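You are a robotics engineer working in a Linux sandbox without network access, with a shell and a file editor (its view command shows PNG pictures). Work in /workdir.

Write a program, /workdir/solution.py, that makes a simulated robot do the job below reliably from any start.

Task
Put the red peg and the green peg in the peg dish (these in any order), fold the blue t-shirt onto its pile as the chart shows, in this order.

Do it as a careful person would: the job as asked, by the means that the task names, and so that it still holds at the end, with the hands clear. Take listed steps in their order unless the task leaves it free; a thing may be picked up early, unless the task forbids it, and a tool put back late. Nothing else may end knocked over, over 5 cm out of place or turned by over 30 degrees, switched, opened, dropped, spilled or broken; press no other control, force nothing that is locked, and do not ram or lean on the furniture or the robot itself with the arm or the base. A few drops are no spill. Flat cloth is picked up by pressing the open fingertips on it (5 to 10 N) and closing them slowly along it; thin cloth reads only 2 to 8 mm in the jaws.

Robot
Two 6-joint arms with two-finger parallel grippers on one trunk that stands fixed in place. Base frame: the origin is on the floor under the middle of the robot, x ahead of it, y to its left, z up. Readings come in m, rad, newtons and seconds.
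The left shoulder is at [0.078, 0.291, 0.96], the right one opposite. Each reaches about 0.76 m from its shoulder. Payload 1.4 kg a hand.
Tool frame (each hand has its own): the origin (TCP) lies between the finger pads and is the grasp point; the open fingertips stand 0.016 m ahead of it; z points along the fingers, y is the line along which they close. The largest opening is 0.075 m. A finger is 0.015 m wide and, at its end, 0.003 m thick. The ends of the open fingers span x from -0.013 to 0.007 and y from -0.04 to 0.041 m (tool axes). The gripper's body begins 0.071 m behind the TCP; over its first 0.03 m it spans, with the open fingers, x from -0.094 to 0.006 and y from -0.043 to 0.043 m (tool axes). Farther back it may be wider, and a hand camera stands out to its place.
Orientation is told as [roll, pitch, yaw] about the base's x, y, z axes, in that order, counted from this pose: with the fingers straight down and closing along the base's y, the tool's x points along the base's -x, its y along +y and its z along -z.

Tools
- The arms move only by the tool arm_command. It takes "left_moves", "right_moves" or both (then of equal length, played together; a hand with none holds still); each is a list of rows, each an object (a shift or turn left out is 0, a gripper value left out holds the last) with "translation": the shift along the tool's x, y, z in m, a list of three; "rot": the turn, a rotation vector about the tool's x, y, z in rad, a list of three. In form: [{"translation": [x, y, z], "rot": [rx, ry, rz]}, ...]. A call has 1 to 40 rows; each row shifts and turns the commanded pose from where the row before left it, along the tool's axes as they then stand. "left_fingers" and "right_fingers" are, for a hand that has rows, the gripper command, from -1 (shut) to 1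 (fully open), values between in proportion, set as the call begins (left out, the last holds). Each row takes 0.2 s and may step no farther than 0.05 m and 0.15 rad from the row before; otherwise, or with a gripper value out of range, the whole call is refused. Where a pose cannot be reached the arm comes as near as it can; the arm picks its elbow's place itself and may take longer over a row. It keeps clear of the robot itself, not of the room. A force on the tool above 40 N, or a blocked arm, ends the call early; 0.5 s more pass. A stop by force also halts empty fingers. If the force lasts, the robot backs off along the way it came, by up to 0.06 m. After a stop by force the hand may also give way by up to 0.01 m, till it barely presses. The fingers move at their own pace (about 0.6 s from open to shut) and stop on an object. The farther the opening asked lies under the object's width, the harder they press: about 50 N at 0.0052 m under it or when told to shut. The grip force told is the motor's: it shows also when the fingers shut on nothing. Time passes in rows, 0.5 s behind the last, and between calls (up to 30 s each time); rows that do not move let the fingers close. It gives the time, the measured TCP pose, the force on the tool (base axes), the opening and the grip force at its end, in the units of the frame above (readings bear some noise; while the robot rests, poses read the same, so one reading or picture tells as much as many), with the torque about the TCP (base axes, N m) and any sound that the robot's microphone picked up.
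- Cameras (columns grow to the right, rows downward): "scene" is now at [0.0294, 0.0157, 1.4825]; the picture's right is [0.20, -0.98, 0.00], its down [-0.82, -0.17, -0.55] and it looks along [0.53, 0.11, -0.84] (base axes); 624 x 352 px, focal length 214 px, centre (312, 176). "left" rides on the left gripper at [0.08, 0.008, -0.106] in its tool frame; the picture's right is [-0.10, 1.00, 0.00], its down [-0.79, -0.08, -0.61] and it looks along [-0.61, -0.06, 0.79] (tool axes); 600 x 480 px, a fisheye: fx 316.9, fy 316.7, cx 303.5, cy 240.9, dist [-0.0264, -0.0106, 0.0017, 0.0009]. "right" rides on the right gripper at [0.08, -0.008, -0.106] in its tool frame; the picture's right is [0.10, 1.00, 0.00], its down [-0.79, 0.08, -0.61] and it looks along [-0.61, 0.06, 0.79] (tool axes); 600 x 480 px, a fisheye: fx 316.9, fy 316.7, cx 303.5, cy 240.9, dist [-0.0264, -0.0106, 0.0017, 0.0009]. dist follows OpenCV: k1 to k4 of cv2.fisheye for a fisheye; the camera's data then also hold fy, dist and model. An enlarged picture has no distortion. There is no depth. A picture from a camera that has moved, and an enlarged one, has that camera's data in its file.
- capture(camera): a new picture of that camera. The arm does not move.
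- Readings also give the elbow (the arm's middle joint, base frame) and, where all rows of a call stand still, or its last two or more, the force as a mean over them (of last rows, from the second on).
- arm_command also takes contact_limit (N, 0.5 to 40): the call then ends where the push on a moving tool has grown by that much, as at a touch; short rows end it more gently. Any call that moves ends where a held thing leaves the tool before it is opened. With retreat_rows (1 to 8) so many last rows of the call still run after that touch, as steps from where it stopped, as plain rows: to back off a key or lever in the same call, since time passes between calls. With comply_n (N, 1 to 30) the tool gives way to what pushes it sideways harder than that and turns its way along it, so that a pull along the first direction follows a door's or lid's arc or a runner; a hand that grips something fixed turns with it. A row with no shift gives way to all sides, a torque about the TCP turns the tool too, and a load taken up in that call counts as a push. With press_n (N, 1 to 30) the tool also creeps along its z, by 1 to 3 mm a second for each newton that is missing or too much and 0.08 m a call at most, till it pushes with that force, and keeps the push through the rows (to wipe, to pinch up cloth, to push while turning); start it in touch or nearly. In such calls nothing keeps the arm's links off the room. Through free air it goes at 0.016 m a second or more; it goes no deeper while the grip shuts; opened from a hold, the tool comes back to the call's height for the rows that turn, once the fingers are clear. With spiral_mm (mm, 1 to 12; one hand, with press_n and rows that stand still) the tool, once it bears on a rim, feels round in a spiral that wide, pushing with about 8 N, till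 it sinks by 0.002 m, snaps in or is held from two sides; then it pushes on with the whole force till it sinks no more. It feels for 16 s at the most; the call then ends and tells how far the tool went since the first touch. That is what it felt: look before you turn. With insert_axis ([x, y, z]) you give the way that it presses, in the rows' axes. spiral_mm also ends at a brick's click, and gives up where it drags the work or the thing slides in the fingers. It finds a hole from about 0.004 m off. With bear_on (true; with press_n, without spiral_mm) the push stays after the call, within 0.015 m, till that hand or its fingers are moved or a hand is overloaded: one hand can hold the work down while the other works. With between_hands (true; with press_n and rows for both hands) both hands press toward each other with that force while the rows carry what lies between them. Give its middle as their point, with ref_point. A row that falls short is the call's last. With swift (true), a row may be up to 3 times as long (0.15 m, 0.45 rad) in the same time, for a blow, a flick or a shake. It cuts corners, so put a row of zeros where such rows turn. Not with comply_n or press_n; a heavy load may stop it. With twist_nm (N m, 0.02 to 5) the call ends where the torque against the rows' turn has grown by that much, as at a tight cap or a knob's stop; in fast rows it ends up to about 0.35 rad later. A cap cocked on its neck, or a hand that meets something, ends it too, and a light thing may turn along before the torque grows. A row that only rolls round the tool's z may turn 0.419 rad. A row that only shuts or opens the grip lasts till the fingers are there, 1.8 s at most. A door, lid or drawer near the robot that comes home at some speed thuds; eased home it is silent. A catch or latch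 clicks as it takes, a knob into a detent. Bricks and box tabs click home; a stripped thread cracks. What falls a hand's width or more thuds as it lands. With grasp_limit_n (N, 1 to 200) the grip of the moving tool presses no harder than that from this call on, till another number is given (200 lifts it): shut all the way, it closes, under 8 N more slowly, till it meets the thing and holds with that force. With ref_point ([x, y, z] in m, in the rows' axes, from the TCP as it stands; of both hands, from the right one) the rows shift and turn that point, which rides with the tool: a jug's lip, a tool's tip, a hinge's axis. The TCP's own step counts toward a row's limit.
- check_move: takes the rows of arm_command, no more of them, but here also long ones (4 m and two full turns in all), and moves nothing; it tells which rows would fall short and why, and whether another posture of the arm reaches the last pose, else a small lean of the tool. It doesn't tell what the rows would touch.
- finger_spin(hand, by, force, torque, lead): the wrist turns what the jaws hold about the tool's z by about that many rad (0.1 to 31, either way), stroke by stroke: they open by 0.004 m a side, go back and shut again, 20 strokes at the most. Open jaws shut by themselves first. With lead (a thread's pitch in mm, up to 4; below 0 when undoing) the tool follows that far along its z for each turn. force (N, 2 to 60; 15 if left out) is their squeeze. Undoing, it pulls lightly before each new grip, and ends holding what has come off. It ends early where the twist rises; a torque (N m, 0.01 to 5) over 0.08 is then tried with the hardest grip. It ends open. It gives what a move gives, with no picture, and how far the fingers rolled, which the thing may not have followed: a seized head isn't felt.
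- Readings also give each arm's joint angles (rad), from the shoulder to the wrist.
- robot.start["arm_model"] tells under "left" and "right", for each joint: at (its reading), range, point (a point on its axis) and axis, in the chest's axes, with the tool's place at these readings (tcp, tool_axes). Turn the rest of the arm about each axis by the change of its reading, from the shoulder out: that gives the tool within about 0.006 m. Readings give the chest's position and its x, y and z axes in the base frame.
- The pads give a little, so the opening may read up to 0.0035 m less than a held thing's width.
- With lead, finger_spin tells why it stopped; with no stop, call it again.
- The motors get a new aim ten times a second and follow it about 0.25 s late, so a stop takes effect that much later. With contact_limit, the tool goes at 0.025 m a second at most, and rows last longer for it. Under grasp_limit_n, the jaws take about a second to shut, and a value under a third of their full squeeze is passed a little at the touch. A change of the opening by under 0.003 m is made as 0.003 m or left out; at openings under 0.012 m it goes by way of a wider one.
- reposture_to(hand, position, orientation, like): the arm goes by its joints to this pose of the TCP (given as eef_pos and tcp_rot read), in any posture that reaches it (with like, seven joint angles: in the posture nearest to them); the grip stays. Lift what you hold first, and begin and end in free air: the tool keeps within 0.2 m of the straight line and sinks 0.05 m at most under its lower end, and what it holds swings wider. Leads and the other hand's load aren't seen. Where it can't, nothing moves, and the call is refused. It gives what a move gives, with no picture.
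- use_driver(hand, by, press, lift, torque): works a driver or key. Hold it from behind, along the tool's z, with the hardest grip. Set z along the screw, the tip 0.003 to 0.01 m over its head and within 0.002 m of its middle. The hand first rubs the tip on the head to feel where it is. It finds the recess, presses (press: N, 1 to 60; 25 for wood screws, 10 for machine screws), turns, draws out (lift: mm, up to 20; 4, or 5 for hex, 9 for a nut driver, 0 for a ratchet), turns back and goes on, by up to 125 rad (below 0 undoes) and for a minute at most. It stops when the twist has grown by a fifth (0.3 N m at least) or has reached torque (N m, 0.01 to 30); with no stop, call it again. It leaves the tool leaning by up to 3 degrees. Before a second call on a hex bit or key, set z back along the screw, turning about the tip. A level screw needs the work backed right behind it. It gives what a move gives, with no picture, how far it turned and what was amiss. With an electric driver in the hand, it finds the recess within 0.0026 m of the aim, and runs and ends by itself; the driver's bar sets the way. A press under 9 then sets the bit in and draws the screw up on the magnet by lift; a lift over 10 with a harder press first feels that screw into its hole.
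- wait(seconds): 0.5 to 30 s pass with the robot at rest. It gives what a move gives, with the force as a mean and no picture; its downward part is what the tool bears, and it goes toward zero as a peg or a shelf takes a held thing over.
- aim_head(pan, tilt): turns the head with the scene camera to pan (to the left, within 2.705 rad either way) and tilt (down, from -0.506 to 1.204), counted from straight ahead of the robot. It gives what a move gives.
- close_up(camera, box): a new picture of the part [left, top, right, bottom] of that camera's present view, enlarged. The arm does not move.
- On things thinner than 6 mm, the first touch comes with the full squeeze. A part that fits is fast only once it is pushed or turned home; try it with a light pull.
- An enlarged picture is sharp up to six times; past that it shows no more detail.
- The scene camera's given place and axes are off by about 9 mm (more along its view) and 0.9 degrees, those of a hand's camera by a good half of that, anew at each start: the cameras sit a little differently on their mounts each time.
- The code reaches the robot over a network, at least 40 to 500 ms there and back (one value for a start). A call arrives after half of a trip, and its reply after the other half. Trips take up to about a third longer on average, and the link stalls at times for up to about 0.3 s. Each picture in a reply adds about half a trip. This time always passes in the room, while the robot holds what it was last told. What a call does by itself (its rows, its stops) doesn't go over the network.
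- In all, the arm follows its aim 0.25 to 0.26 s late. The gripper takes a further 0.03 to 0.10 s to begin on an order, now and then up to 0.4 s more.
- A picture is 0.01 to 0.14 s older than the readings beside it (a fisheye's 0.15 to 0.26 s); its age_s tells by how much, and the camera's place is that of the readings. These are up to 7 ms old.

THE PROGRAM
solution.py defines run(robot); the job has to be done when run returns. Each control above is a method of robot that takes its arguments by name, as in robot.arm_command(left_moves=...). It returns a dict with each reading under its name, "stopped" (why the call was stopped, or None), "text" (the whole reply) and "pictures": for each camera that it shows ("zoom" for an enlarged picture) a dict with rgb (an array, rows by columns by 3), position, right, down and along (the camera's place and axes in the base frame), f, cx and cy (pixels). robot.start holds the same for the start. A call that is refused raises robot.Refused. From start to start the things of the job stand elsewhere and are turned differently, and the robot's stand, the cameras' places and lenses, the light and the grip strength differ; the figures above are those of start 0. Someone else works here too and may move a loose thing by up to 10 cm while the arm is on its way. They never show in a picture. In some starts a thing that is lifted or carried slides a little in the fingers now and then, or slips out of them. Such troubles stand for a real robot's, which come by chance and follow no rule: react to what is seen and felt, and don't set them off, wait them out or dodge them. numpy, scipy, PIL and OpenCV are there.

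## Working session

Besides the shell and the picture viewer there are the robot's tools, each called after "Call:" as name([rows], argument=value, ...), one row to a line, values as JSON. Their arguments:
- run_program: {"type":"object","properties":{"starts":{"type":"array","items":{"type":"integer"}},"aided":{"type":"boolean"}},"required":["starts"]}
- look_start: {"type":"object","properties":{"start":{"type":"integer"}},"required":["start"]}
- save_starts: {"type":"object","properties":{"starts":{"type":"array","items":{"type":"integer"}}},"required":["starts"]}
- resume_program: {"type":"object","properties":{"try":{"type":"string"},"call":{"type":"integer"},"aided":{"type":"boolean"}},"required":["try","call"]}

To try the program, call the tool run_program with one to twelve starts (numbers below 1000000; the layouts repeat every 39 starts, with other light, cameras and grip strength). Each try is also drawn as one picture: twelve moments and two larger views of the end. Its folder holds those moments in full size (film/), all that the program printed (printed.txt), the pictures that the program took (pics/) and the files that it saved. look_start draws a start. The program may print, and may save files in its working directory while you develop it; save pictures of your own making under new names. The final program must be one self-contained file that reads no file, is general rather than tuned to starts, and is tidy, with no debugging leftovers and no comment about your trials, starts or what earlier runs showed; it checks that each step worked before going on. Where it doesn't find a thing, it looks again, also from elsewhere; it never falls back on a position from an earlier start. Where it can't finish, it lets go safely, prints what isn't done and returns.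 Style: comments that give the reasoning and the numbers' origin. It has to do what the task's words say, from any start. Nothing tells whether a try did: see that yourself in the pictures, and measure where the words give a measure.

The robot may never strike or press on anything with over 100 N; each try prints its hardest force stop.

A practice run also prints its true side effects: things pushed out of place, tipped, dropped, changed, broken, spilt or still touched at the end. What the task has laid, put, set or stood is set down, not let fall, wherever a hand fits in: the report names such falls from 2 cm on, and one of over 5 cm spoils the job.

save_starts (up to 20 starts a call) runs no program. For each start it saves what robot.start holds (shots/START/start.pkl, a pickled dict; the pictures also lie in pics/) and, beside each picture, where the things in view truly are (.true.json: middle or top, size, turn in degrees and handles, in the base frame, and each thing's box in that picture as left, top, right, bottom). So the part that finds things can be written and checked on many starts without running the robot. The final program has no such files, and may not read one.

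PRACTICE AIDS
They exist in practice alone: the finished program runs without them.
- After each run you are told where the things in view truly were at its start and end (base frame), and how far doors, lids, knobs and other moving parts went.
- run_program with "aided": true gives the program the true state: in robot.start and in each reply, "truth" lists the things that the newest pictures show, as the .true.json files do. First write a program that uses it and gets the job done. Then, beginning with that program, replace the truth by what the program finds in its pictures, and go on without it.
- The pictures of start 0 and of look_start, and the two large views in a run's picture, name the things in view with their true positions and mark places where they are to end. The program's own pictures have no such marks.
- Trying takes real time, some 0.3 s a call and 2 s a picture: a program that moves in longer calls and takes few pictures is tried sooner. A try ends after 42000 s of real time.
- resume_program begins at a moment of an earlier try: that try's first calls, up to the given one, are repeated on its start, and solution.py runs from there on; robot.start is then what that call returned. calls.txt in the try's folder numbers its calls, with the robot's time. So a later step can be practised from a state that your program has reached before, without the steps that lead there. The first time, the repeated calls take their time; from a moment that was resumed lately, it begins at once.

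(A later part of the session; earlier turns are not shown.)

```bash
cd /workdir && wc -l p/*.py e.py tools/*.py && cat p/i_fold.py
```

```text
    61 p/a_head.py
   101 p/b_kin.py
   196 p/c_plan.py
   230 p/d_see.py
   201 p/e_arms.py
   150 p/f_pegs.py
   216 p/f_push.py
   163 p/g_cloth.py
   334 p/h_spread.py
   173 p/i_fold.py
    24 p/j_run.py
    35 e.py
    32 tools/coll.py
    13 tools/data.py
    13 tools/dbg.py
    45 tools/dev.py
    72 tools/dry.py
    26 tools/fake.py
    22 tools/gapfit.py
    32 tools/gapfit2.py
    39 tools/gapfit3.py
    48 tools/gapfit4.py
    42 tools/gapfit5.py
    17 tools/held.py
    12 tools/lies.py
     8 tools/load.py
    20 tools/mklay.py
    16 tools/prog.py
    17 tools/sheet.py
    22 tools/stiff.py
    24 tools/story.py
  2404 total
# ---------------------------------------------------------------- folding the shirt
INSET = 0.017           # pinches lie this far inside an edge, so that both fingertips are on the cloth
BENDS = 0.048           # the bend at a fold and that under the fingers take up this much of a flap
HEM_SHORT = -0.006
SIDE_INSET, DEEP_OPENING, DEEP_FORCE, SLANT = 0.014, 0.05, 8.0, 0.95


def fold_over(body, ways, thickness, lean, turning):
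    """Carry what the hands hold over an arc, by {hand: vector}, onto cloth of some thickness.

    The ridge in the fingers stays upright while the flap turns over, so the edge ends curled back.
    To keep that curl plain and open, the fingers lean back, and the turning hands take on the
    mirror image of their grips.
    """
    arc = np.array([[0.08, 0, 0.4], [0.24, 0, 0.8], [0.5, 0, 1], [0.77, 0.3, 0.9], [0.96, 0.7, 0.45], [1, 1, 0]])
    stops = {hand: at_height(body.tip(hand)[:2] + arc[:, :1] * way,
                             TABLE + 0.005 + arc[:, 1:] @ [thickness, np.clip(0.35 * length(way), 0.04, 0.11)])
             for hand, way in ways.items()}
    spins = [2 * wrap(bearing(ways[hand]) - bearing(body.pinched[hand][:, 1]), np.pi) * (hand in turning) for hand in BOTH]
    carry(body, stops, 0.2, [np.c_[np.minimum(np.arange(1, 7) / 4.6, 1) * spin, np.outer(lean * arc[:, 0], unit(ways[LEFT]))]
                             for spin in np.clip(spins, -1.3, 1.3)])
    look(body, 'folded'); peek(body, BOTH)  #dev


def fold_far_side(body, stage):
    """Fold the far side in by its hem corner and its sleeve, as far out on that as the hand reaches."""
    lie = Lie(stage.shirt(), stage)
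    if not lie.neat:
        raise Slip('the shirt does not lie flat')
    sleeve_hand = 1 - lie.hem_hand
    corner = chord(lie.cloth, lie.at(0.12, 0.2), lie.up)[0] + 0.028 * lie.up
    corner = chord(lie.cloth, corner, lie.out)[1] - INSET * lie.out
    spots = [lie.at(out, up) for out, up in np.linspace([0.245, 0.305], [0.18, 0.335], 8)]
    spots = [within(lie.cloth, spot, 0.02 * (k == 0)) for k, spot in enumerate(spots)]
    picks = [(spot, bearing(lie.out) + 0.6 * SIDE[sleeve_hand], 0.5) for spot in spots]
    sleeve = next((pick for pick in picks if reaches(body, sleeve_hand, *pick)), picks[-1])
    points = pinch(body, lie.cloth, {lie.hem_hand: (corner, bearing(lie.out), 0.4), sleeve_hand: sleeve})
    # Soft folds bulge, most at the shoulder, so they are made tight. A flap of less than 0.078 m springs open.
    widths = {lie.hem_hand: np.clip((corner - lie.fold) @ lie.inward + INSET - 0.078, 0.158, 0.172), sleeve_hand: FOLDED_WIDTH - 0.02}
    note('far fold: widths', widths, 'points', {hand: (point - lie.fold) @ lie.inward for hand, point in points.items()})  #dev
    fold_over(body, {hand: (BENDS - 2 * ((point - lie.fold) @ lie.inward - widths[hand])) * lie.inward
                     for hand, point in points.items()}, 0.018, 0.85, BOTH)
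    withdraw(body, BOTH)
    return lie


def lower_corners(cloth, up, inset=INSET):
    """Picks at the two corners of the end opposite to up, the one nearer to the robot first,
    each with the side on which it lies; then the way up, the width and the length."""
    middle, up, wide, long = box_of(cloth, up)
    aside = across(up) * np.sign(across(up) @ middle)
    sides = chord(cloth, middle - (long / 2 - 0.035) * up, aside)
    sides += np.outer([1, -1], aside) * np.clip((length(sides[1] - sides[0]) - 0.14) / 2, 0.01, inset)      # two hands need 0.14 m
    corners = [chord(cloth, side, up)[0] + inset * up for side in sides]
    note('box', middle, np.degrees(bearing(up)), 'size', wide, long, 'fill', area(cloth) / wide / long, 'widths', np.array([length(np.diff(chord(cloth, middle + a * long * up, aside), axis=0))[0] for a in (-0.42, -0.2, 0, 0.2, 0.38)]))  #dev
    return corners, np.sign(across(up) @ aside) * np.array([-1, 1]), middle, up, wide, long


def fold_hem_up(body, stage, lie):
    """Fold the hem of the strip up to the shoulders; the hand that has to reach across takes the near corner."""
    cloth = stage.shirt(0.008)
    corners, sides, middle, up, wide, long = lower_corners(cloth, lie.up)
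    if abs(wide - FOLDED_WIDTH) > TOLERANCE or abs(long - SHIRT_LENGTH) > 2 * TOLERANCE:
        raise Slip('the sides are not folded in neatly')
    hands = (1 - lie.hem_hand, lie.hem_hand)
    points = pinch(body, cloth, {hand: (corner, bearing(up) - 0.6 * side, 0.4) for hand, corner, side in zip(hands, corners, sides)},
                   TABLE + 0.006)
    fold_over(body, {hand: (2 * (middle - points[hand]) @ up - HEM_SHORT - BENDS) * up + 0.004 * side * across(up)
                     for hand, side in zip(hands, sides)}, 0.022, 0.0, [lie.hem_hand])
    withdraw(body, BOTH, [0.06 * up] * 2)
    return up


def turn_round(body, stage, up):
    """Slide the folded shirt round, a little to the left, till its collar points at the robot."""
    middle, up, wide, long = box_of(stage.shirt(0.012), up)
    note('package', middle, np.degrees(bearing(up)), 'size', wide, long)  #dev
    if abs(wide - FOLDED_WIDTH) > TOLERANCE or abs(long - FOLDED_LENGTH) > 1.5 * TOLERANCE:
        raise Slip('the hem is not folded up neatly')
    draw(body, (middle, bearing(-up)), (stage.middle + 0.005 * stage.out + 0.015 * stage.along, bearing(stage.out)), TABLE + 0.003, 8.0)


def fetch_pile(stage, package):
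    """Draw the pile to where both hands reach all its corners, as near to its own place as can be."""
    pile, free = stage.pile, np.minimum(distance_to(package | stage.dish.map | stage.table.chart), stage.table.depth + 0.05)

    def cost(middle, angle):
        gap = sample(free, placed(pile.border[::4], middle, angle)).min(-1)
        total = (0.05 * pile.from_home(middle, angle) + beyond(middle[..., 0] - pile.home[0][0] - 0.02)
                 + 0.3 * beyond(np.abs(wrap(angle - bearing(stage.out))) - 0.15) + beyond(0.04 - gap) + 3 * beyond(0.012 - gap))
        for hand in BOTH:
            far, near = np.moveaxis(placed(np.array([[0.11, 0.075], [-0.11, 0.075]]) * [1, SIDE[hand]], middle, angle), -2, 0)
            total += 0.5 * beyond(length(far - WAIST[hand, :2]) - 0.58) + beyond(0.28 - near[..., 0])
        return total

    pile.beside = package
    pile.locate()
    pile.drag(cost)
    pile.beside = np.zeros(MAP_SHAPE, bool)


def put_on_pile(body, stage):
    """Take the folded shirt by its sides, with shoulders and hem together, and turn it over onto the pile."""
    pile = stage.pile
    cloth = stage.shirt(0.012)
    middle, down, wide, long = box_of(cloth, stage.out)
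    note('package', middle, np.degrees(bearing(down)), 'size', wide, long)  #dev
    fetch_pile(stage, cloth)
    collar, cloth = heading(pile.angle), cloth | pile.map
    spots = placed(np.outer(SIDE, [0, 0.072]) + [0.085, 0], pile.middle, pile.angle)
    with body.room.touching('pile'):
        hover(body, cloth, {hand: (spots[hand], pile.angle + 0.9 * SIDE[hand], 0.5) for hand in BOTH}, PILE_TOP - 0.012, 0.05, 0.85)
    shifts = [offsets[-1] for offsets in body.offsets]
    sides = chord(grown(cloth, 0.004), middle - (long / 2 - 0.04) * down, -across(down))
    picks = {hand: (sides[hand] - 0.008 * down - SIDE[hand] * SIDE_INSET * across(down), bearing(down) - SLANT * SIDE[hand], 0.25, 2 * SLANT * SIDE[hand], 0.2) for hand in BOTH}
    points = pinch(body, cloth, picks, TABLE + 0.012, DEEP_OPENING, DEEP_FORCE)
    note('fold reads', body.opening(LEFT), body.opening(RIGHT), 'points', points)  #dev
    hung = long / 2 + (middle - (points[LEFT] + points[RIGHT]) / 2) @ down - 0.012
    spread, turn = spread_of(body) + 0.016, wrap(pile.angle - bearing(down))
    start, end = (body.tip(LEFT) + body.tip(RIGHT))[:2] / 2, pile.middle + (shifts[LEFT] + shifts[RIGHT]) / 2 + (hung - long / 2) * collar
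    # Each stop is the place between the hands, their height, how far the shirt has turned over, and the wrists' lean.
    stops = np.array([[*start + 0.02 * down, TABLE + 0.07, 0.12, 0.45],
                      [*start + 0.09 * down, TABLE + hung - 0.01, 0.3, 0.85],
                      [*(start + 0.15 * down), PILE_TOP + hung + 0.03, 0.5, 1.0],
                      [*end - (hung + 0.015) * collar, PILE_TOP + hung + 0.03, 0.55, 1.0],
                      [*end - (hung + 0.015) * collar, PILE_TOP + hung + 0.008, 0.55, 1.0],
                      [*end - (hung - 0.01) * collar, PILE_TOP + hung - 0.014, 0.6, 1.0],
                      [*end - (0.45 * hung + 0.008) * collar, PILE_TOP + 0.68 * hung, 0.75, 1.0],
                      [*end - (0.12 * hung + 0.008) * collar, PILE_TOP + 0.3 * hung, 0.92, 1.0],
                      [*end, PILE_TOP + 0.015, 1.0, 1.0]])
    ways = bearing(down) + turn * (np.arange(len(stops)) > 2)
    tracks, wrists = {}, []
    for hand in BOTH:
        slant = np.abs(wrap(bearing(body.pinched[hand][:, 1]) - bearing(down), np.pi))
        tracks[hand] = at_height(stops[:, :2] + SIDE[hand] * spread / 2 * across(heading(ways)), stops[:, 2])
        outward = heading(ways + SIDE[hand] * (np.pi / 2 + (np.pi / 2 - slant) * (1 - 2 * stops[:, 3])))
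        wrists.append(np.c_[ways - bearing(down) + 2 * slant * SIDE[hand] * stops[:, 3], stops[:, 4:] * outward])
    note('hung', hung, 'spread', spread, 'end', end)  #dev
    with body.room.touching('pile'):
        carry(body, {hand: track[:4] for hand, track in tracks.items()}, 0.2, [wrist[:4] for wrist in wrists])
        look(body, 'package hung'); peek(body, BOTH)  #dev
        carry(body, {hand: track[4:] for hand, track in tracks.items()}, 0.15, [wrist[4:] - [wrist[3, 0], 0, 0] for wrist in wrists], [wrist[3, 1:] for wrist in wrists])
        look(body, 'package laid'); peek(body, BOTH)  #dev
        withdraw(body, BOTH, 0.05 * np.outer(SIDE, across(collar)) + 0.015 * collar)
    pile.top = PILE_TOP + 0.025
    body.room.put('pile', pile.map, pile.top)
    body.scene(pile.middle + 0.17 * heading(np.arange(8) * np.pi / 4)); tell(body, 'ON PILE'); note('pile was', pile.middle, np.degrees(pile.angle)); slabs(body)  #dev


def with_retry(step, body, stage, *more):
    """Each step first checks how the shirt lies, so one that slipped can simply be begun again."""
    for last in (False, True):
        try:
            return step(body, stage, *more)
        except Slip as slip:
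            note('SLIP', slip)  #dev
            put_down(body, stage)
            if last:
                raise


def fold_shirt(body, stage):
    for _ in range(ATTEMPTS):
        stage.clear()
        spread_out(body, stage)
        with contextlib.suppress(Slip):
            lie = with_retry(fold_far_side, body, stage)
            up = with_retry(fold_hem_up, body, stage, lie)
            turn_round(body, stage, up)
            return with_retry(put_on_pile, body, stage)
    raise Trouble('the shirt is not folded')
```

```bash
cd /workdir && cat p/g_cloth.py
```

```text
# ---------------------------------------------------------------- handling cloth
PINCH_OPENING, PINCH_FORCE = 0.04, 6.0    # the ridge between the jaws is half the opening high
PINCH_TILT = 0.45                         # fingers that lean more slide over the cloth
PINCH_REACH = 0.565                       # from the waist, with that tilt
HOVER = 0.07                              # fingertips pass over any fold at this height


def within(cloth, tip, least=0.022):
    """The point nearest to a tip of the cloth at which both fingertips are on it."""
    inner = MAP_POINTS[grown(cloth, -0.014)]
    gaps = length(inner - tip)
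    return inner[np.argmin(np.where(gaps > least, gaps, 1))]


def chord(cloth, point, direction):
    """The first and the last place at which a line through a point lies on the cloth."""
    line = point + np.arange(-0.5, 0.5, CELL / 2)[:, None] * direction
    line = line[sample(cloth.astype(float), line) > 0.5]
    if not len(line):
        raise Slip('the shirt does not lie as it should')
    return line[[0, -1]]


def seen_shift(view, cloth, point, guess, level):
    """How far the cloth round a point lies, in a hand's view, from where a map has it."""
    near = CELL * np.stack(np.mgrid[-32:33, -32:33], -1)
    around = point + guess + CELL * np.stack(np.mgrid[-50:51, -50:51], -1)
    shape = sample(cloth.astype(float), point + near)
    weight = np.exp(-(length(near) / 0.045) ** 2)
    blue = sample(cloth_map(view, level).astype(float), around)
    known = view.on_level(level, ~view.hidden, points=around)[0]
    misfit = sum(cv2.matchTemplate(a.astype(np.float32), b.astype(np.float32), cv2.TM_CCORR)
                 for a, b in ((known * blue, weight * (1 - shape)), (known * (1 - blue), weight * shape)))
    shifts = CELL * np.stack(np.mgrid[-18:19, -18:19], -1)
    misfit = misfit / weight.sum() + 20 * length(shifts) ** 2       # along a straight edge, stay
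    note('shift', guess + shifts.reshape(-1, 2)[np.argmin(misfit)], 'misfit', misfit.min())  #dev
    return guess + shifts.reshape(-1, 2)[np.argmin(misfit)]


def reaches(body, hand, point, closing, slack):
    """Whether a hand can pinch there; a grip that tilts too much or is hemmed in costs more than 2."""
    return np.any(grips(body.room, hand, at_height(point + body.offset(hand), TABLE), closing, slack, PINCH_TILT)[0] < 2)


def hover(body, cloth, picks, level, height=HOVER, tilt=PINCH_TILT, opening=PINCH_OPENING):
    """Hold the hands over {hand: (point of a map, direction of the jaws' travel, slack of that)}.

    Each hand's camera then tells where that hand has the point, which is added to its offsets.
    Returns the places at which the hands touch the table there.
    """
    options = [(np.zeros(1), q[None]) for q in body.joints()]
    for hand, (point, closing, slack, *more) in picks.items():
        options[hand] = grips(body.room, hand, at_height(point + body.offset(hand), level - 0.003),
                              closing, slack, tilt, *more)
    for wider in (0, 1.5 * MARGIN, 3 * MARGIN, np.inf):
        poses = best_pair(options, [height * (hand in picks) for hand in BOTH], wider)
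        if poses is None:
            raise Blocked('the cloth is out of reach')
        with contextlib.suppress(Blocked):
            body.transit({hand: shifted(hand, poses[hand], height * UP) for hand in picks}, opening=opening)
            break
    places = {}
    for hand, (point, *_) in picks.items():
        guess = body.offset(hand)
        body.offsets[hand].append(seen_shift(body.hand_view(hand), cloth, point, guess, level))
        tip, body.pinched[hand], _ = forward(hand, poses[hand])
        places[hand] = tip + at_height(body.offsets[hand][-1] - guess, 0.0)
        note('hover', hand, point, 'closing', np.degrees(bearing(body.pinched[hand][:, 1])), 'tilt', np.arccos(-body.pinched[hand][2, 2]))  #dev
    return places


def pinch(body, cloth, picks, level=TABLE + 0.003, opening=PINCH_OPENING, force=PINCH_FORCE):
    """Pinch the cloth up at some picks. Returns the points of the map that the hands have come to."""
    body.press(hover(body, cloth, picks, level, opening=opening), force)
    body.fingers(picks, 0.0)
    peek(body, picks)  #dev
    check_hold(body, picks)
    return {hand: body.tip(hand)[:2] - body.offsets[hand][-1] for hand in picks}


def holds(body, hand):
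    """Shut jaws read nothing, and one fold of the shirt 0.002 m."""
    return 0.001 < body.opening(hand) < 0.025


def check_hold(body, hands):
    if not all(holds(body, hand) for hand in hands):
        raise Slip('the cloth is not in the fingers')


def finer(knots):
    """Four even steps from each row of a table to the next."""
    steps = np.linspace(0, len(knots) - 1, 4 * len(knots) - 3)[1:]
    return np.stack([np.interp(steps, np.arange(len(knots)), column) for column in knots.T], -1)


def carry(body, stops, speed=0.35, wrists=None, leans=np.zeros((2, 2))):
    """Lead the held cloth through {hand: points}; the hands tilt as their reach requires.

    Two hands swing round their middle. They turn with the line between them, unless wrists
    tells for each hand and stop its spin about the upright and the vector by which it leans, in rad.
    """
    hands = sorted(stops)
    knots = np.stack([np.vstack([body.tip(hand), stops[hand]]) for hand in hands], 1)
    middle, half = knots.mean(1), knots[:, 0] - knots.mean(1)
    values = np.c_[middle, length(half[:, :2]), np.unwrap(bearing(half)), half[:, 2]]
    steps = finer(values)
    half = at_height(steps[:, 3:4] * heading(steps[:, 4]), steps[:, 5])
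    axes = {}
    for hand in hands:
        turns = np.c_[steps[:, 4] - values[0, 4], np.zeros((len(steps), 2))] if wrists is None else finer(np.vstack([np.r_[0, leans[hand]], wrists[hand]]))
        axes[hand] = np.array([leaned(turned(body.pinched[hand], turn[0]), turn[1:]) for turn in turns])
        body.pinched[hand] = turned(body.pinched[hand], turns[-1, 0])
    body.lead({hand: steps[:, :3] + sign * half for hand, sign in zip(hands, (1, -1))},
              0.012 if wrists is None else 0.04, axes, speed=speed)
    check_hold(body, hands)


def withdraw(body, hands, wipes=None):
    """Open the fingers, draw them off the ridge along their own line, and park the hands.

    Or else they wipe across the ridge by a vector, so that the rear finger lays it flat.
    """
    hands = [hand for hand in hands if not body.parked(hand)]
    if not hands:
        return
    body.fingers(hands, 0.03)
    tracks = {hand: body.tip(hand) + (np.outer([0.01, 0.03, 0.055], unit(0.3 * UP - body.pose(hand)[1][:, 2])) if wipes is None else
                                      at_height(np.outer([0.3, 0.6, 0.9, 1, 1], wipes[hand]), [0, 0, 0, 0.01, 0.05]))
              for hand in hands}
    body.lead(tracks, 0.05, speed=0.2 if wipes is None else 0.14)
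    peek(body, hands)  #dev
    body.park(hands)


def spread_of(body):
    return length(body.tip(LEFT) - body.tip(RIGHT))


def abreast(middle, way, spread):
    """Places of the two hands, some way apart, that go side by side along a way toward the robot."""
    return {hand: middle - SIDE[hand] * spread / 2 * across(way) for hand in BOTH}


def lift(body, places, height):
    """Lift the shirt clear of the table, and bring the hands to {hand: place} at a height."""
    clear = max(TABLE + 0.18, *(body.tip(hand)[2] for hand in places))
    carry(body, {hand: [at_height(body.tip(hand), clear), at_height(place, TABLE + height)]
                 for hand, place in places.items()}, speed=0.4)


def lay(body, ends, way, hung, laid, lowest=0.018, first=()):
    """Lay some length of the hanging shirt down while the hands go along a way to {hand: place}.

    The face that looks along the way goes down. The hands run ahead of the cloth at first, so
    that it leaves the table at 60 degrees and is drawn out flat. Each stop, also of those that
    come first, is a distance from the end and a height.
    """
    stops = [*first, (laid, hung + 0.01), (laid - 0.025, hung - 0.03), (0.23 * laid, hung - 0.49 * laid), (0.0, hung - 0.92 * laid)]
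    carry(body, {hand: [at_height(end - back * way, TABLE + max(height, lowest)) for back, height in stops]
                 for hand, end in ends.items()}, speed=0.3)
```

```bash
cd /workdir && cat p/a_head.py p/b_kin.py p/c_plan.py
```

```text
"""Put two pegs in their dish, then fold a crumpled t-shirt onto its pile."""
import contextlib
import itertools

import cv2
import numpy as np
from scipy import ndimage
from scipy.spatial.transform import Rotation

TABLE = 0.74                       # height of the table top, m
UP = np.array([0.0, 0.0, 1.0])
HANDS = ('left', 'right')
LEFT, RIGHT = 0, 1


class Trouble(Exception):
    """A step that cannot be done."""


class Slip(Trouble):
    """A step that went wrong, and is worth another try."""


class Blocked(Slip):
    """A pose that the arms did not get to."""


def length(v):
    return np.sqrt(np.einsum('...i,...i', v, v))


def unit(v):
    return v / (length(v)[..., None] + 1e-12)


def heading(angle):
    return np.stack([np.cos(angle), np.sin(angle)], -1)


def bearing(v):
    return np.arctan2(v[..., 1], v[..., 0])


def across(v):
    """The level vector v turned a quarter to the left."""
    return np.stack([-v[..., 1], v[..., 0]], -1)


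def beyond(values):
    return np.maximum(values, 0)


def wrap(angle, period=2 * np.pi):
    return (angle + period / 2) % period - period / 2


def at_height(xy, z):
    xy = np.asarray(xy)[..., :2]
    return np.concatenate([xy, np.broadcast_to(z, xy.shape[:-1])[..., None]], -1)


# ---------------------------------------------------------------- kinematics
# The lengths and ranges are those of robot.start["arm_model"], in closed form: a waist,
# three parallel pitch joints, a sideways lean and a roll whose axis misses the fingers.
# All places of a hand in this program are those of its tip, the middle between the fingertips.
SIDE = np.array([1.0, -1.0])
WAIST = np.array([[0.06, 0.3, 0.96], [0.06, -0.3, 0.96]])
SHOULDER, UPPER_ARM, FOREARM, WRIST, ELBOW_ZERO = 0.02, 0.264, 0.2523, 0.0739, 0.2401
TIP = 0.016                                                    # fingertips ahead of the TCP
WRIST_TO_TIP = np.array([0.044, 0.0, 0.1664 + TIP])
# The ranges less 0.06 rad for corrections; the elbow also stays 0.3 rad short of straight.
JOINT_MIN = np.array([-2.52, -1.47, ELBOW_ZERO + 0.3, -1.47, 0.1, -2.0])
JOINT_MAX = np.array([2.95, 2.0, 2.99, 1.47, 3.04, 2.0])
STIFFNESS = np.array([80.0, 80.0, 80.0, 10.0, 10.0, 10.0])    # N m/rad, torque over lag
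DOWN = np.diag([-1.0, 1.0, -1.0])                              # tool axes at roll = pitch = yaw = 0
FULL_OPENING = 0.075
# Balls that cover an arm: a place, the radius toward the room (below zero if it does not count
# there), and that toward the other arm, which also covers what check_move keeps apart.
# First fingers, body, wrist and hand camera, as x, y, z in tool axes.
TOOL_BALLS = np.array(
    [[0, 0, 0, 0.014, 0.022], [-0.008, 0, -0.025, 0.025, 0.031], [-0.025, 0, -0.05, 0.035, 0.032]]
    + [[x, side * y, z, *radii] for side in SIDE for x, y, z, *radii in (
        [-0.078, 0.028, -0.085, 0.022, 0.022], [-0.044, 0.028, -0.085, 0.022, 0.022],
        [-0.01, 0.028, -0.085, 0.022, 0.022], [-0.114, 0.075, -0.073, -0.03, -0.008])]
    + [[-0.044, 0, -0.125, 0.034, 0.034], [-0.044, 0, -0.166, 0.038, 0.038],
       [0.08, 0, -0.106, 0.018, 0.022], [0.035, 0, -0.12, 0.018, 0.018]]) - [0, 0, TIP, 0, 0]
# Then the wrist's motor and the forearm, along and across their links.
WRIST_BALLS = np.array([[-0.023, -0.083, -0.03, 0.028], [0.027, -0.076, -0.03, 0.028]])
FOREARM_BALLS = np.array([[0, 0, 0.04, 0.052], [0.063, 0, 0.04, 0.042], [0.126, 0, 0.04, 0.036],
                          [0.189, 0, 0.04, 0.036], [0.252, 0, 0.04, 0.049], [0.041, -0.063, -0.03, 0.069]])
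RADII, ARM_RADII = np.vstack([balls[:, -2:] for balls in (TOOL_BALLS, WRIST_BALLS, FOREARM_BALLS)]).T


def forward(hand, q):
    """Tip, tool axes and ball centres for joint angles; hand may be an array of hands."""
    side = SIDE[hand][..., None]
    waist, shoulder, elbow, pitch, lean, roll = np.moveaxis(q, -1, 0)[..., None]
    out = at_height(heading(-(side * waist)[..., 0]), 0.0)

    def link(angle):
        return np.sin(angle) * out + np.cos(angle) * UP

    pitch, lean, roll = shoulder + elbow + pitch, side * (lean - np.pi / 2), -side * roll
    first = WAIST[hand] + SHOULDER * out + UPPER_ARM * link(shoulder)
    forearm = [link(shoulder + elbow - ELBOW_ZERO + turn) for turn in (0, np.pi / 2)]
    ahead, aside, back = link(pitch), at_height(across(out), 0.0), link(pitch + np.pi / 2)
    z = np.cos(lean) * ahead + np.sin(lean) * aside
    y = np.cos(lean) * aside - np.sin(lean) * ahead
    axes = np.stack([np.cos(roll) * back + np.sin(roll) * y,
                     np.cos(roll) * y - np.sin(roll) * back, z], -1)
    wrist = first + FOREARM * forearm[0] + WRIST * ahead
    tip = wrist + axes @ WRIST_TO_TIP
    balls = np.concatenate([tip[..., None, :] + TOOL_BALLS[:, :3] @ np.swapaxes(axes, -1, -2),
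                            wrist[..., None, :] + WRIST_BALLS[:, :2] @ np.stack([z, back], -2),
                            first[..., None, :] + FOREARM_BALLS[:, :2] @ np.stack(forearm, -2)], -2)
    return tip, axes, balls


def inverse(hand, tip, axes):
    """Joint angles for tool poses; a pose beyond reach gives a straight elbow."""
    side, wrist = SIDE[hand], tip - axes @ WRIST_TO_TIP - WAIST[hand]
    azimuth, x, z = bearing(wrist), axes[..., 0], axes[..., 2]
    out = at_height(heading(azimuth), 0.0)
    pitch = wrap(np.arctan2(np.sum(z * out, -1), z[..., 2]) - 2.0) + 2.0
    lean = np.arcsin(np.clip(np.sum(z * np.cross(UP, out), -1), -1, 1))
    back = np.cos(pitch)[..., None] * out - np.sin(pitch)[..., None] * UP
    roll = np.arctan2(np.sum(x * np.cross(z, back), -1), np.sum(x * back, -1))
    far = length(wrist[..., :2]) - SHOULDER - WRIST * np.sin(pitch)
    high = wrist[..., 2] - WRIST * np.cos(pitch)
    bend = np.arccos(np.clip((far ** 2 + high ** 2 - UPPER_ARM ** 2 - FOREARM ** 2)
                             / (2 * UPPER_ARM * FOREARM), -1, 1))
    shoulder = np.arctan2(far, high) - np.arctan2(FOREARM * np.sin(bend),
                                                  UPPER_ARM + FOREARM * np.cos(bend))
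    elbow = bend + ELBOW_ZERO
    return np.stack([-side * azimuth, shoulder, elbow, pitch - shoulder - elbow,
                     np.pi / 2 + side * lean, -side * roll], -1)


def tool_axes(yaw, tilt):
    """Fingers down, closing across the direction yaw, their tips tilted toward it."""
    yaw, tilt = np.broadcast_arrays(yaw, tilt)
    toward = at_height(heading(yaw), 0.0)
    y = np.cross(UP, toward)
    z = np.sin(tilt)[..., None] * toward - np.cos(tilt)[..., None] * UP
    return np.stack([np.cross(y, z), y, z], -1)


def turned(axes, angle):
    return Rotation.from_rotvec(angle * UP).as_matrix() @ axes


def leaned(axes, lean):
    """Tool axes turned so that the wrist moves toward a level vector, by its length in rad."""
    return Rotation.from_rotvec(at_height(across(lean), 0.0)).as_matrix() @ axes


def pressing(hand, q, force):
    """The joint command that makes the soft arm at q push straight down with that force."""
    probes = forward(hand, q + 1e-4 * np.vstack([np.zeros(6), np.eye(6)]))[0][:, 2]
    return q - force * (probes[1:] - probes[0]) / 1e-4 / STIFFNESS


# ---------------------------------------------------------------- maps and motion planning
CELL = 0.002                                     # side of a map cell, m
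MAP_ORIGIN, MAP_SHAPE = np.array([-0.1, -0.9]), (550, 900)     # rows along x, columns along y
MAP_POINTS = MAP_ORIGIN + CELL * np.stack(np.indices(MAP_SHAPE), -1)
# The trunk's shoulder plate, with the 0.017 m that the robot itself keeps from it.
PLATE = np.array([[-0.3, -0.427, 0.853], [0.174, 0.427, 0.912]])
MARGIN = 0.012                                   # covers the arms' lag and reading errors
ROOMY = 0.045                                    # the clearance that is kept where it costs little
BOTH = np.array([LEFT, RIGHT])


def sample(field, xy):
    cells = np.moveaxis((np.asarray(xy)[..., :2] - MAP_ORIGIN) / CELL, -1, 0)
    flat = ndimage.map_coordinates(field, cells.reshape(2, -1), float, order=1, mode='nearest')
    return flat.reshape(cells.shape[1:])


def distance_to(mask):
    """Distance of each map cell from a region, below zero inside it."""
    outside, inside = (cv2.distanceTransform(m.astype(np.uint8), cv2.DIST_L2, 5)
                       for m in (mask == 0, mask != 0))
    return np.clip((outside - inside) * CELL, -1, 1)


def box_distance(excess):
    return length(np.maximum(excess, 0)) + np.minimum(excess.max(-1), 0)


class Room:
    """What the arms keep clear of: table, trunk, and named blocks that stand on the table."""

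    def __init__(self):
        self.blocks = {}
        self.touched = ()                 # the blocks that are being worked on, and are not avoided
        self.wider = np.zeros(2)          # further distance to keep from the room, and between the arms

    def put(self, name, mask, top):
        self.blocks[name] = (distance_to(mask), top)

    @contextlib.contextmanager
    def touching(self, *names):
        self.touched = names
        try:
            yield
        finally:
            self.touched = ()

    def clearance(self, balls):
        """Free space round each ball; the two finger balls may touch the table."""
        free = box_distance(np.abs(balls - PLATE.mean(0)) - np.ptp(PLATE, axis=0) / 2)
        free[..., 2:] = np.minimum(free[..., 2:], balls[..., 2:, 2] - TABLE)
        for name, (field, top) in self.blocks.items():
            if name not in self.touched:
                free = np.minimum(free, box_distance(np.stack([sample(field, balls), balls[..., 2] - top], -1)))
        return free - RADII


def arm_gaps(a, b):
    """Free space between each ball of one arm and each of the other."""
    square = (np.sum(a * a, -1)[..., :, None] + np.sum(b * b, -1)[..., None, :]
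              - 2 * a @ np.swapaxes(b, -1, -2))
    return np.sqrt(np.maximum(square, 0)) - ARM_RADII[:, None] - ARM_RADII


def refine(room, path, fixed, points, axes, pull, twist):
    """Bend a joint path (steps, hands, joints) toward wanted tips and axes (Gauss-Newton).

    pull and twist weigh the points and axes; what is marked fixed stays. The weights put
    joint ranges and clearance first, then the points, the axes and smoothness. Returns the
    path and its worst fault in metres: a point missed, or a ball far inside the margin.
    """
    steps = len(path)
    loose = np.repeat(~fixed.ravel(), 6)
    change = np.diff(np.eye(steps), axis=0)
    smooth = np.kron(0.03 ** 2 * change.T @ change, np.diag([1, 1, 1, 0.4, 0.4, 0.3] * 2))
    probes = 1e-4 * np.vstack([np.zeros(12), np.eye(12)]).reshape(13, 1, 2, 6)

    def errors(q, wider=room.wider):
        tip, now, balls = forward(BOTH, q)
        gaps = arm_gaps(balls[..., 0, :, :], balls[..., 1, :, :]) - wider[1] - MARGIN / 2     # both arms stray
        free = np.minimum(room.clearance(balls) - wider[0], np.stack([gaps.min(-1), gaps.min(-2)], -2))
        turn = (now - axes) * twist[..., None, None]
        return np.concatenate([pull[..., None] * (tip - points),
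                               -2 * beyond(MARGIN - free) - 0.15 * beyond(ROOMY - free),
                               turn[..., 1], turn[..., 2],
                               2 * (q - np.clip(q, JOINT_MIN, JOINT_MAX))], -1)

    def cost(q):
        return np.sum(errors(q) ** 2) + q.ravel() @ smooth @ q.ravel()

    worst, damping = cost(path), 1e-3
    for _ in range(30):
        error = errors(path + probes).reshape(13, steps, -1)
        slope = np.moveaxis(error[1:] - error[0], 0, 1) / 1e-4
        normal = smooth.copy()
        for k, block in enumerate(slope @ np.swapaxes(slope, 1, 2)):
            normal[12 * k:12 * k + 12, 12 * k:12 * k + 12] += block
        descent = -(slope @ error[0][..., None]).ravel() - smooth @ path.ravel()
        normal, before = normal[np.ix_(loose, loose)], worst
        for _ in range(7):
            trial = path.copy()
            trial.reshape(-1)[loose] += np.linalg.solve(normal + damping * np.eye(len(normal)),
                                                        descent[loose])
            if (value := cost(trial)) < worst:
                path, worst, damping = trial, value, damping / 4
                break
            damping = damping * 6 + 1e-5
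        if before - worst < 0.003 * before:
            break
    path = np.where(fixed[..., None], path, np.clip(path, JOINT_MIN - 0.02, JOINT_MAX + 0.02))
    error = errors(path, (0, 0))
    fault = np.maximum(length(error[..., :3]) * (pull >= 1), -error[..., 3:3 + len(RADII)].min(-1) / 2)
    return path, np.max(fault * ~fixed)


def plan_transit(room, start, goals, height=TABLE + 0.115):
    """A path to joint goals {hand: q} that climbs steeply and crosses above the heap."""
    end = np.array([goals.get(hand, start[hand]) for hand in BOTH])
    share = 0.5 - 0.5 * np.cos(np.linspace(0, np.pi, 14))
    path = start + share[:, None, None] * (end - start)
    points, axes, _ = forward(BOTH, path)
    ramps = [points[k, :, 2] + 3 * length((points - points[k])[..., :2]) for k in (0, -1)]
    points[..., 2] = np.maximum(points[..., 2], np.minimum(height, np.minimum(*ramps)))
    fixed = np.tile([hand not in goals for hand in BOTH], (len(path), 1))
    fixed[[0, -1]] = True
    weights = np.ones(fixed.shape)
    return refine(room, path, fixed, points, axes, 0.2 * weights, 0.01 * weights)


def plan_carry(room, start, tracks, turns=None, twist=0.012):
    """A path on which tips follow {hand: points} and keep their axes, or take on {hand: axes}."""
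    steps = 1 + len(next(iter(tracks.values())))
    path = np.tile(start, (steps, 1, 1))
    points, axes, _ = forward(BOTH, path)
    fixed = np.ones((steps, 2), bool)
    for hand, track in tracks.items():
        points[1:, hand], fixed[1:, hand] = track, False
    for hand, end in (turns or {}).items():
        if end.ndim == 2:
            turn = Rotation.from_matrix(end @ axes[0, hand].T).as_rotvec()
            end = Rotation.from_rotvec(np.linspace(0 * turn, turn, steps)[1:]).as_matrix() @ axes[0, hand]
        axes[1:, hand] = end
    weights = np.ones(fixed.shape)
    # The search ends in the nearest hollow, so it begins at the wanted poses, or else at the start.
    wanted = np.clip(np.unwrap(inverse(BOTH, points, axes), axis=0), JOINT_MIN, JOINT_MAX)
    best = refine(room, np.where(fixed[..., None], path, wanted), fixed, points, axes, weights, twist * weights)
    if best[1] > MARGIN / 2:
        best = min(best, refine(room, path, fixed, points, axes, weights, twist * weights), key=lambda plan: plan[1])
    return best


def grips(room, hand, point, closing, slack, max_tilt, spin=0.0, lean=0.0):
    """Poses with both fingertips level at a point, best first: their costs and joints.

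    closing is the wanted direction of the jaws' travel, and slack how far it may be off;
    max_tilt is passed only where nothing else reaches.
    The wrist keeps room for a later spin about the upright, and leans back from closing by lean.
    """
    off, flip, tilt = (a.ravel() for a in np.meshgrid(
        np.linspace(-1, 1, 15), (-0.5 * np.pi, 0.5 * np.pi), np.linspace(-1, 1, 19) * (max_tilt + 0.225)))
    axes = leaned(tool_axes(closing + off * slack + flip, tilt), -lean * heading(closing))
    tip = point + 0.007 * np.abs(np.sin(tilt))[:, None] * UP
    q = inverse(hand, np.stack([tip, tip + 0.04 * UP]), axes)
    spare = np.minimum(q - JOINT_MIN, JOINT_MAX - q).min((0, 2))
    free = room.clearance(forward(hand, q[0])[2]).min(-1)
    cost = (0.5 * off ** 2 + 4 * tilt ** 2 + 25 * beyond(np.abs(tilt) - max_tilt) + 0.05 * q[0, :, 5] ** 2
            + 2 * beyond(0.15 - spare) + 30 * beyond(2 * MARGIN - free) + 100 * beyond(MARGIN - free)
            + 10 * beyond(np.abs(q[0, :, 5] + SIDE[hand] * spin) - JOINT_MAX[5]))
    order = [k for k in np.argsort(cost) if spare[k] > 0 and free[k] > MARGIN / 2]
    return cost[order], q[0, order]


def shifted(hand, q, by):
    """The joints for the pose of q moved by a vector."""
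    tip, axes, _ = forward(hand, q)
    return inverse(hand, tip + by, axes)


def best_pair(options, rises, wider):
    """Of each hand's grips the cheapest two that keep the arms apart.

    That also holds when they are lifted by their rises, and when either hand trails the other upward.
    """
    if not all(len(cost) for cost, _ in options):
        return None
    costs, poses = zip(*([a[::len(a) // 130 + 1] for a in option] for option in options))
    shares = ([0, 1, 0.4, 0], [0, 1, 0, 0.4])
    balls = [forward(hand, np.stack([shifted(hand, q, share * rises[hand] * UP) for share in shares[hand]], 1))[2]
             .astype(np.float32) for hand, q in enumerate(poses)]
    gap = np.array([arm_gaps(left, balls[RIGHT]).min((1, 2, 3)) for left in balls[LEFT]]) - wider
    cost = costs[LEFT][:, None] + costs[RIGHT] + 15 * beyond(ROOMY - gap) + 100 * beyond(2 * MARGIN - gap)
    i, j = np.unravel_index(np.argmin(np.where(gap > 0, cost, np.inf)), cost.shape)
    note('pair gap', gap[i, j] + wider, 'cost', cost[i, j])  #dev
    return (poses[LEFT][i], poses[RIGHT][j]) if gap[i, j] > 0 else None
```

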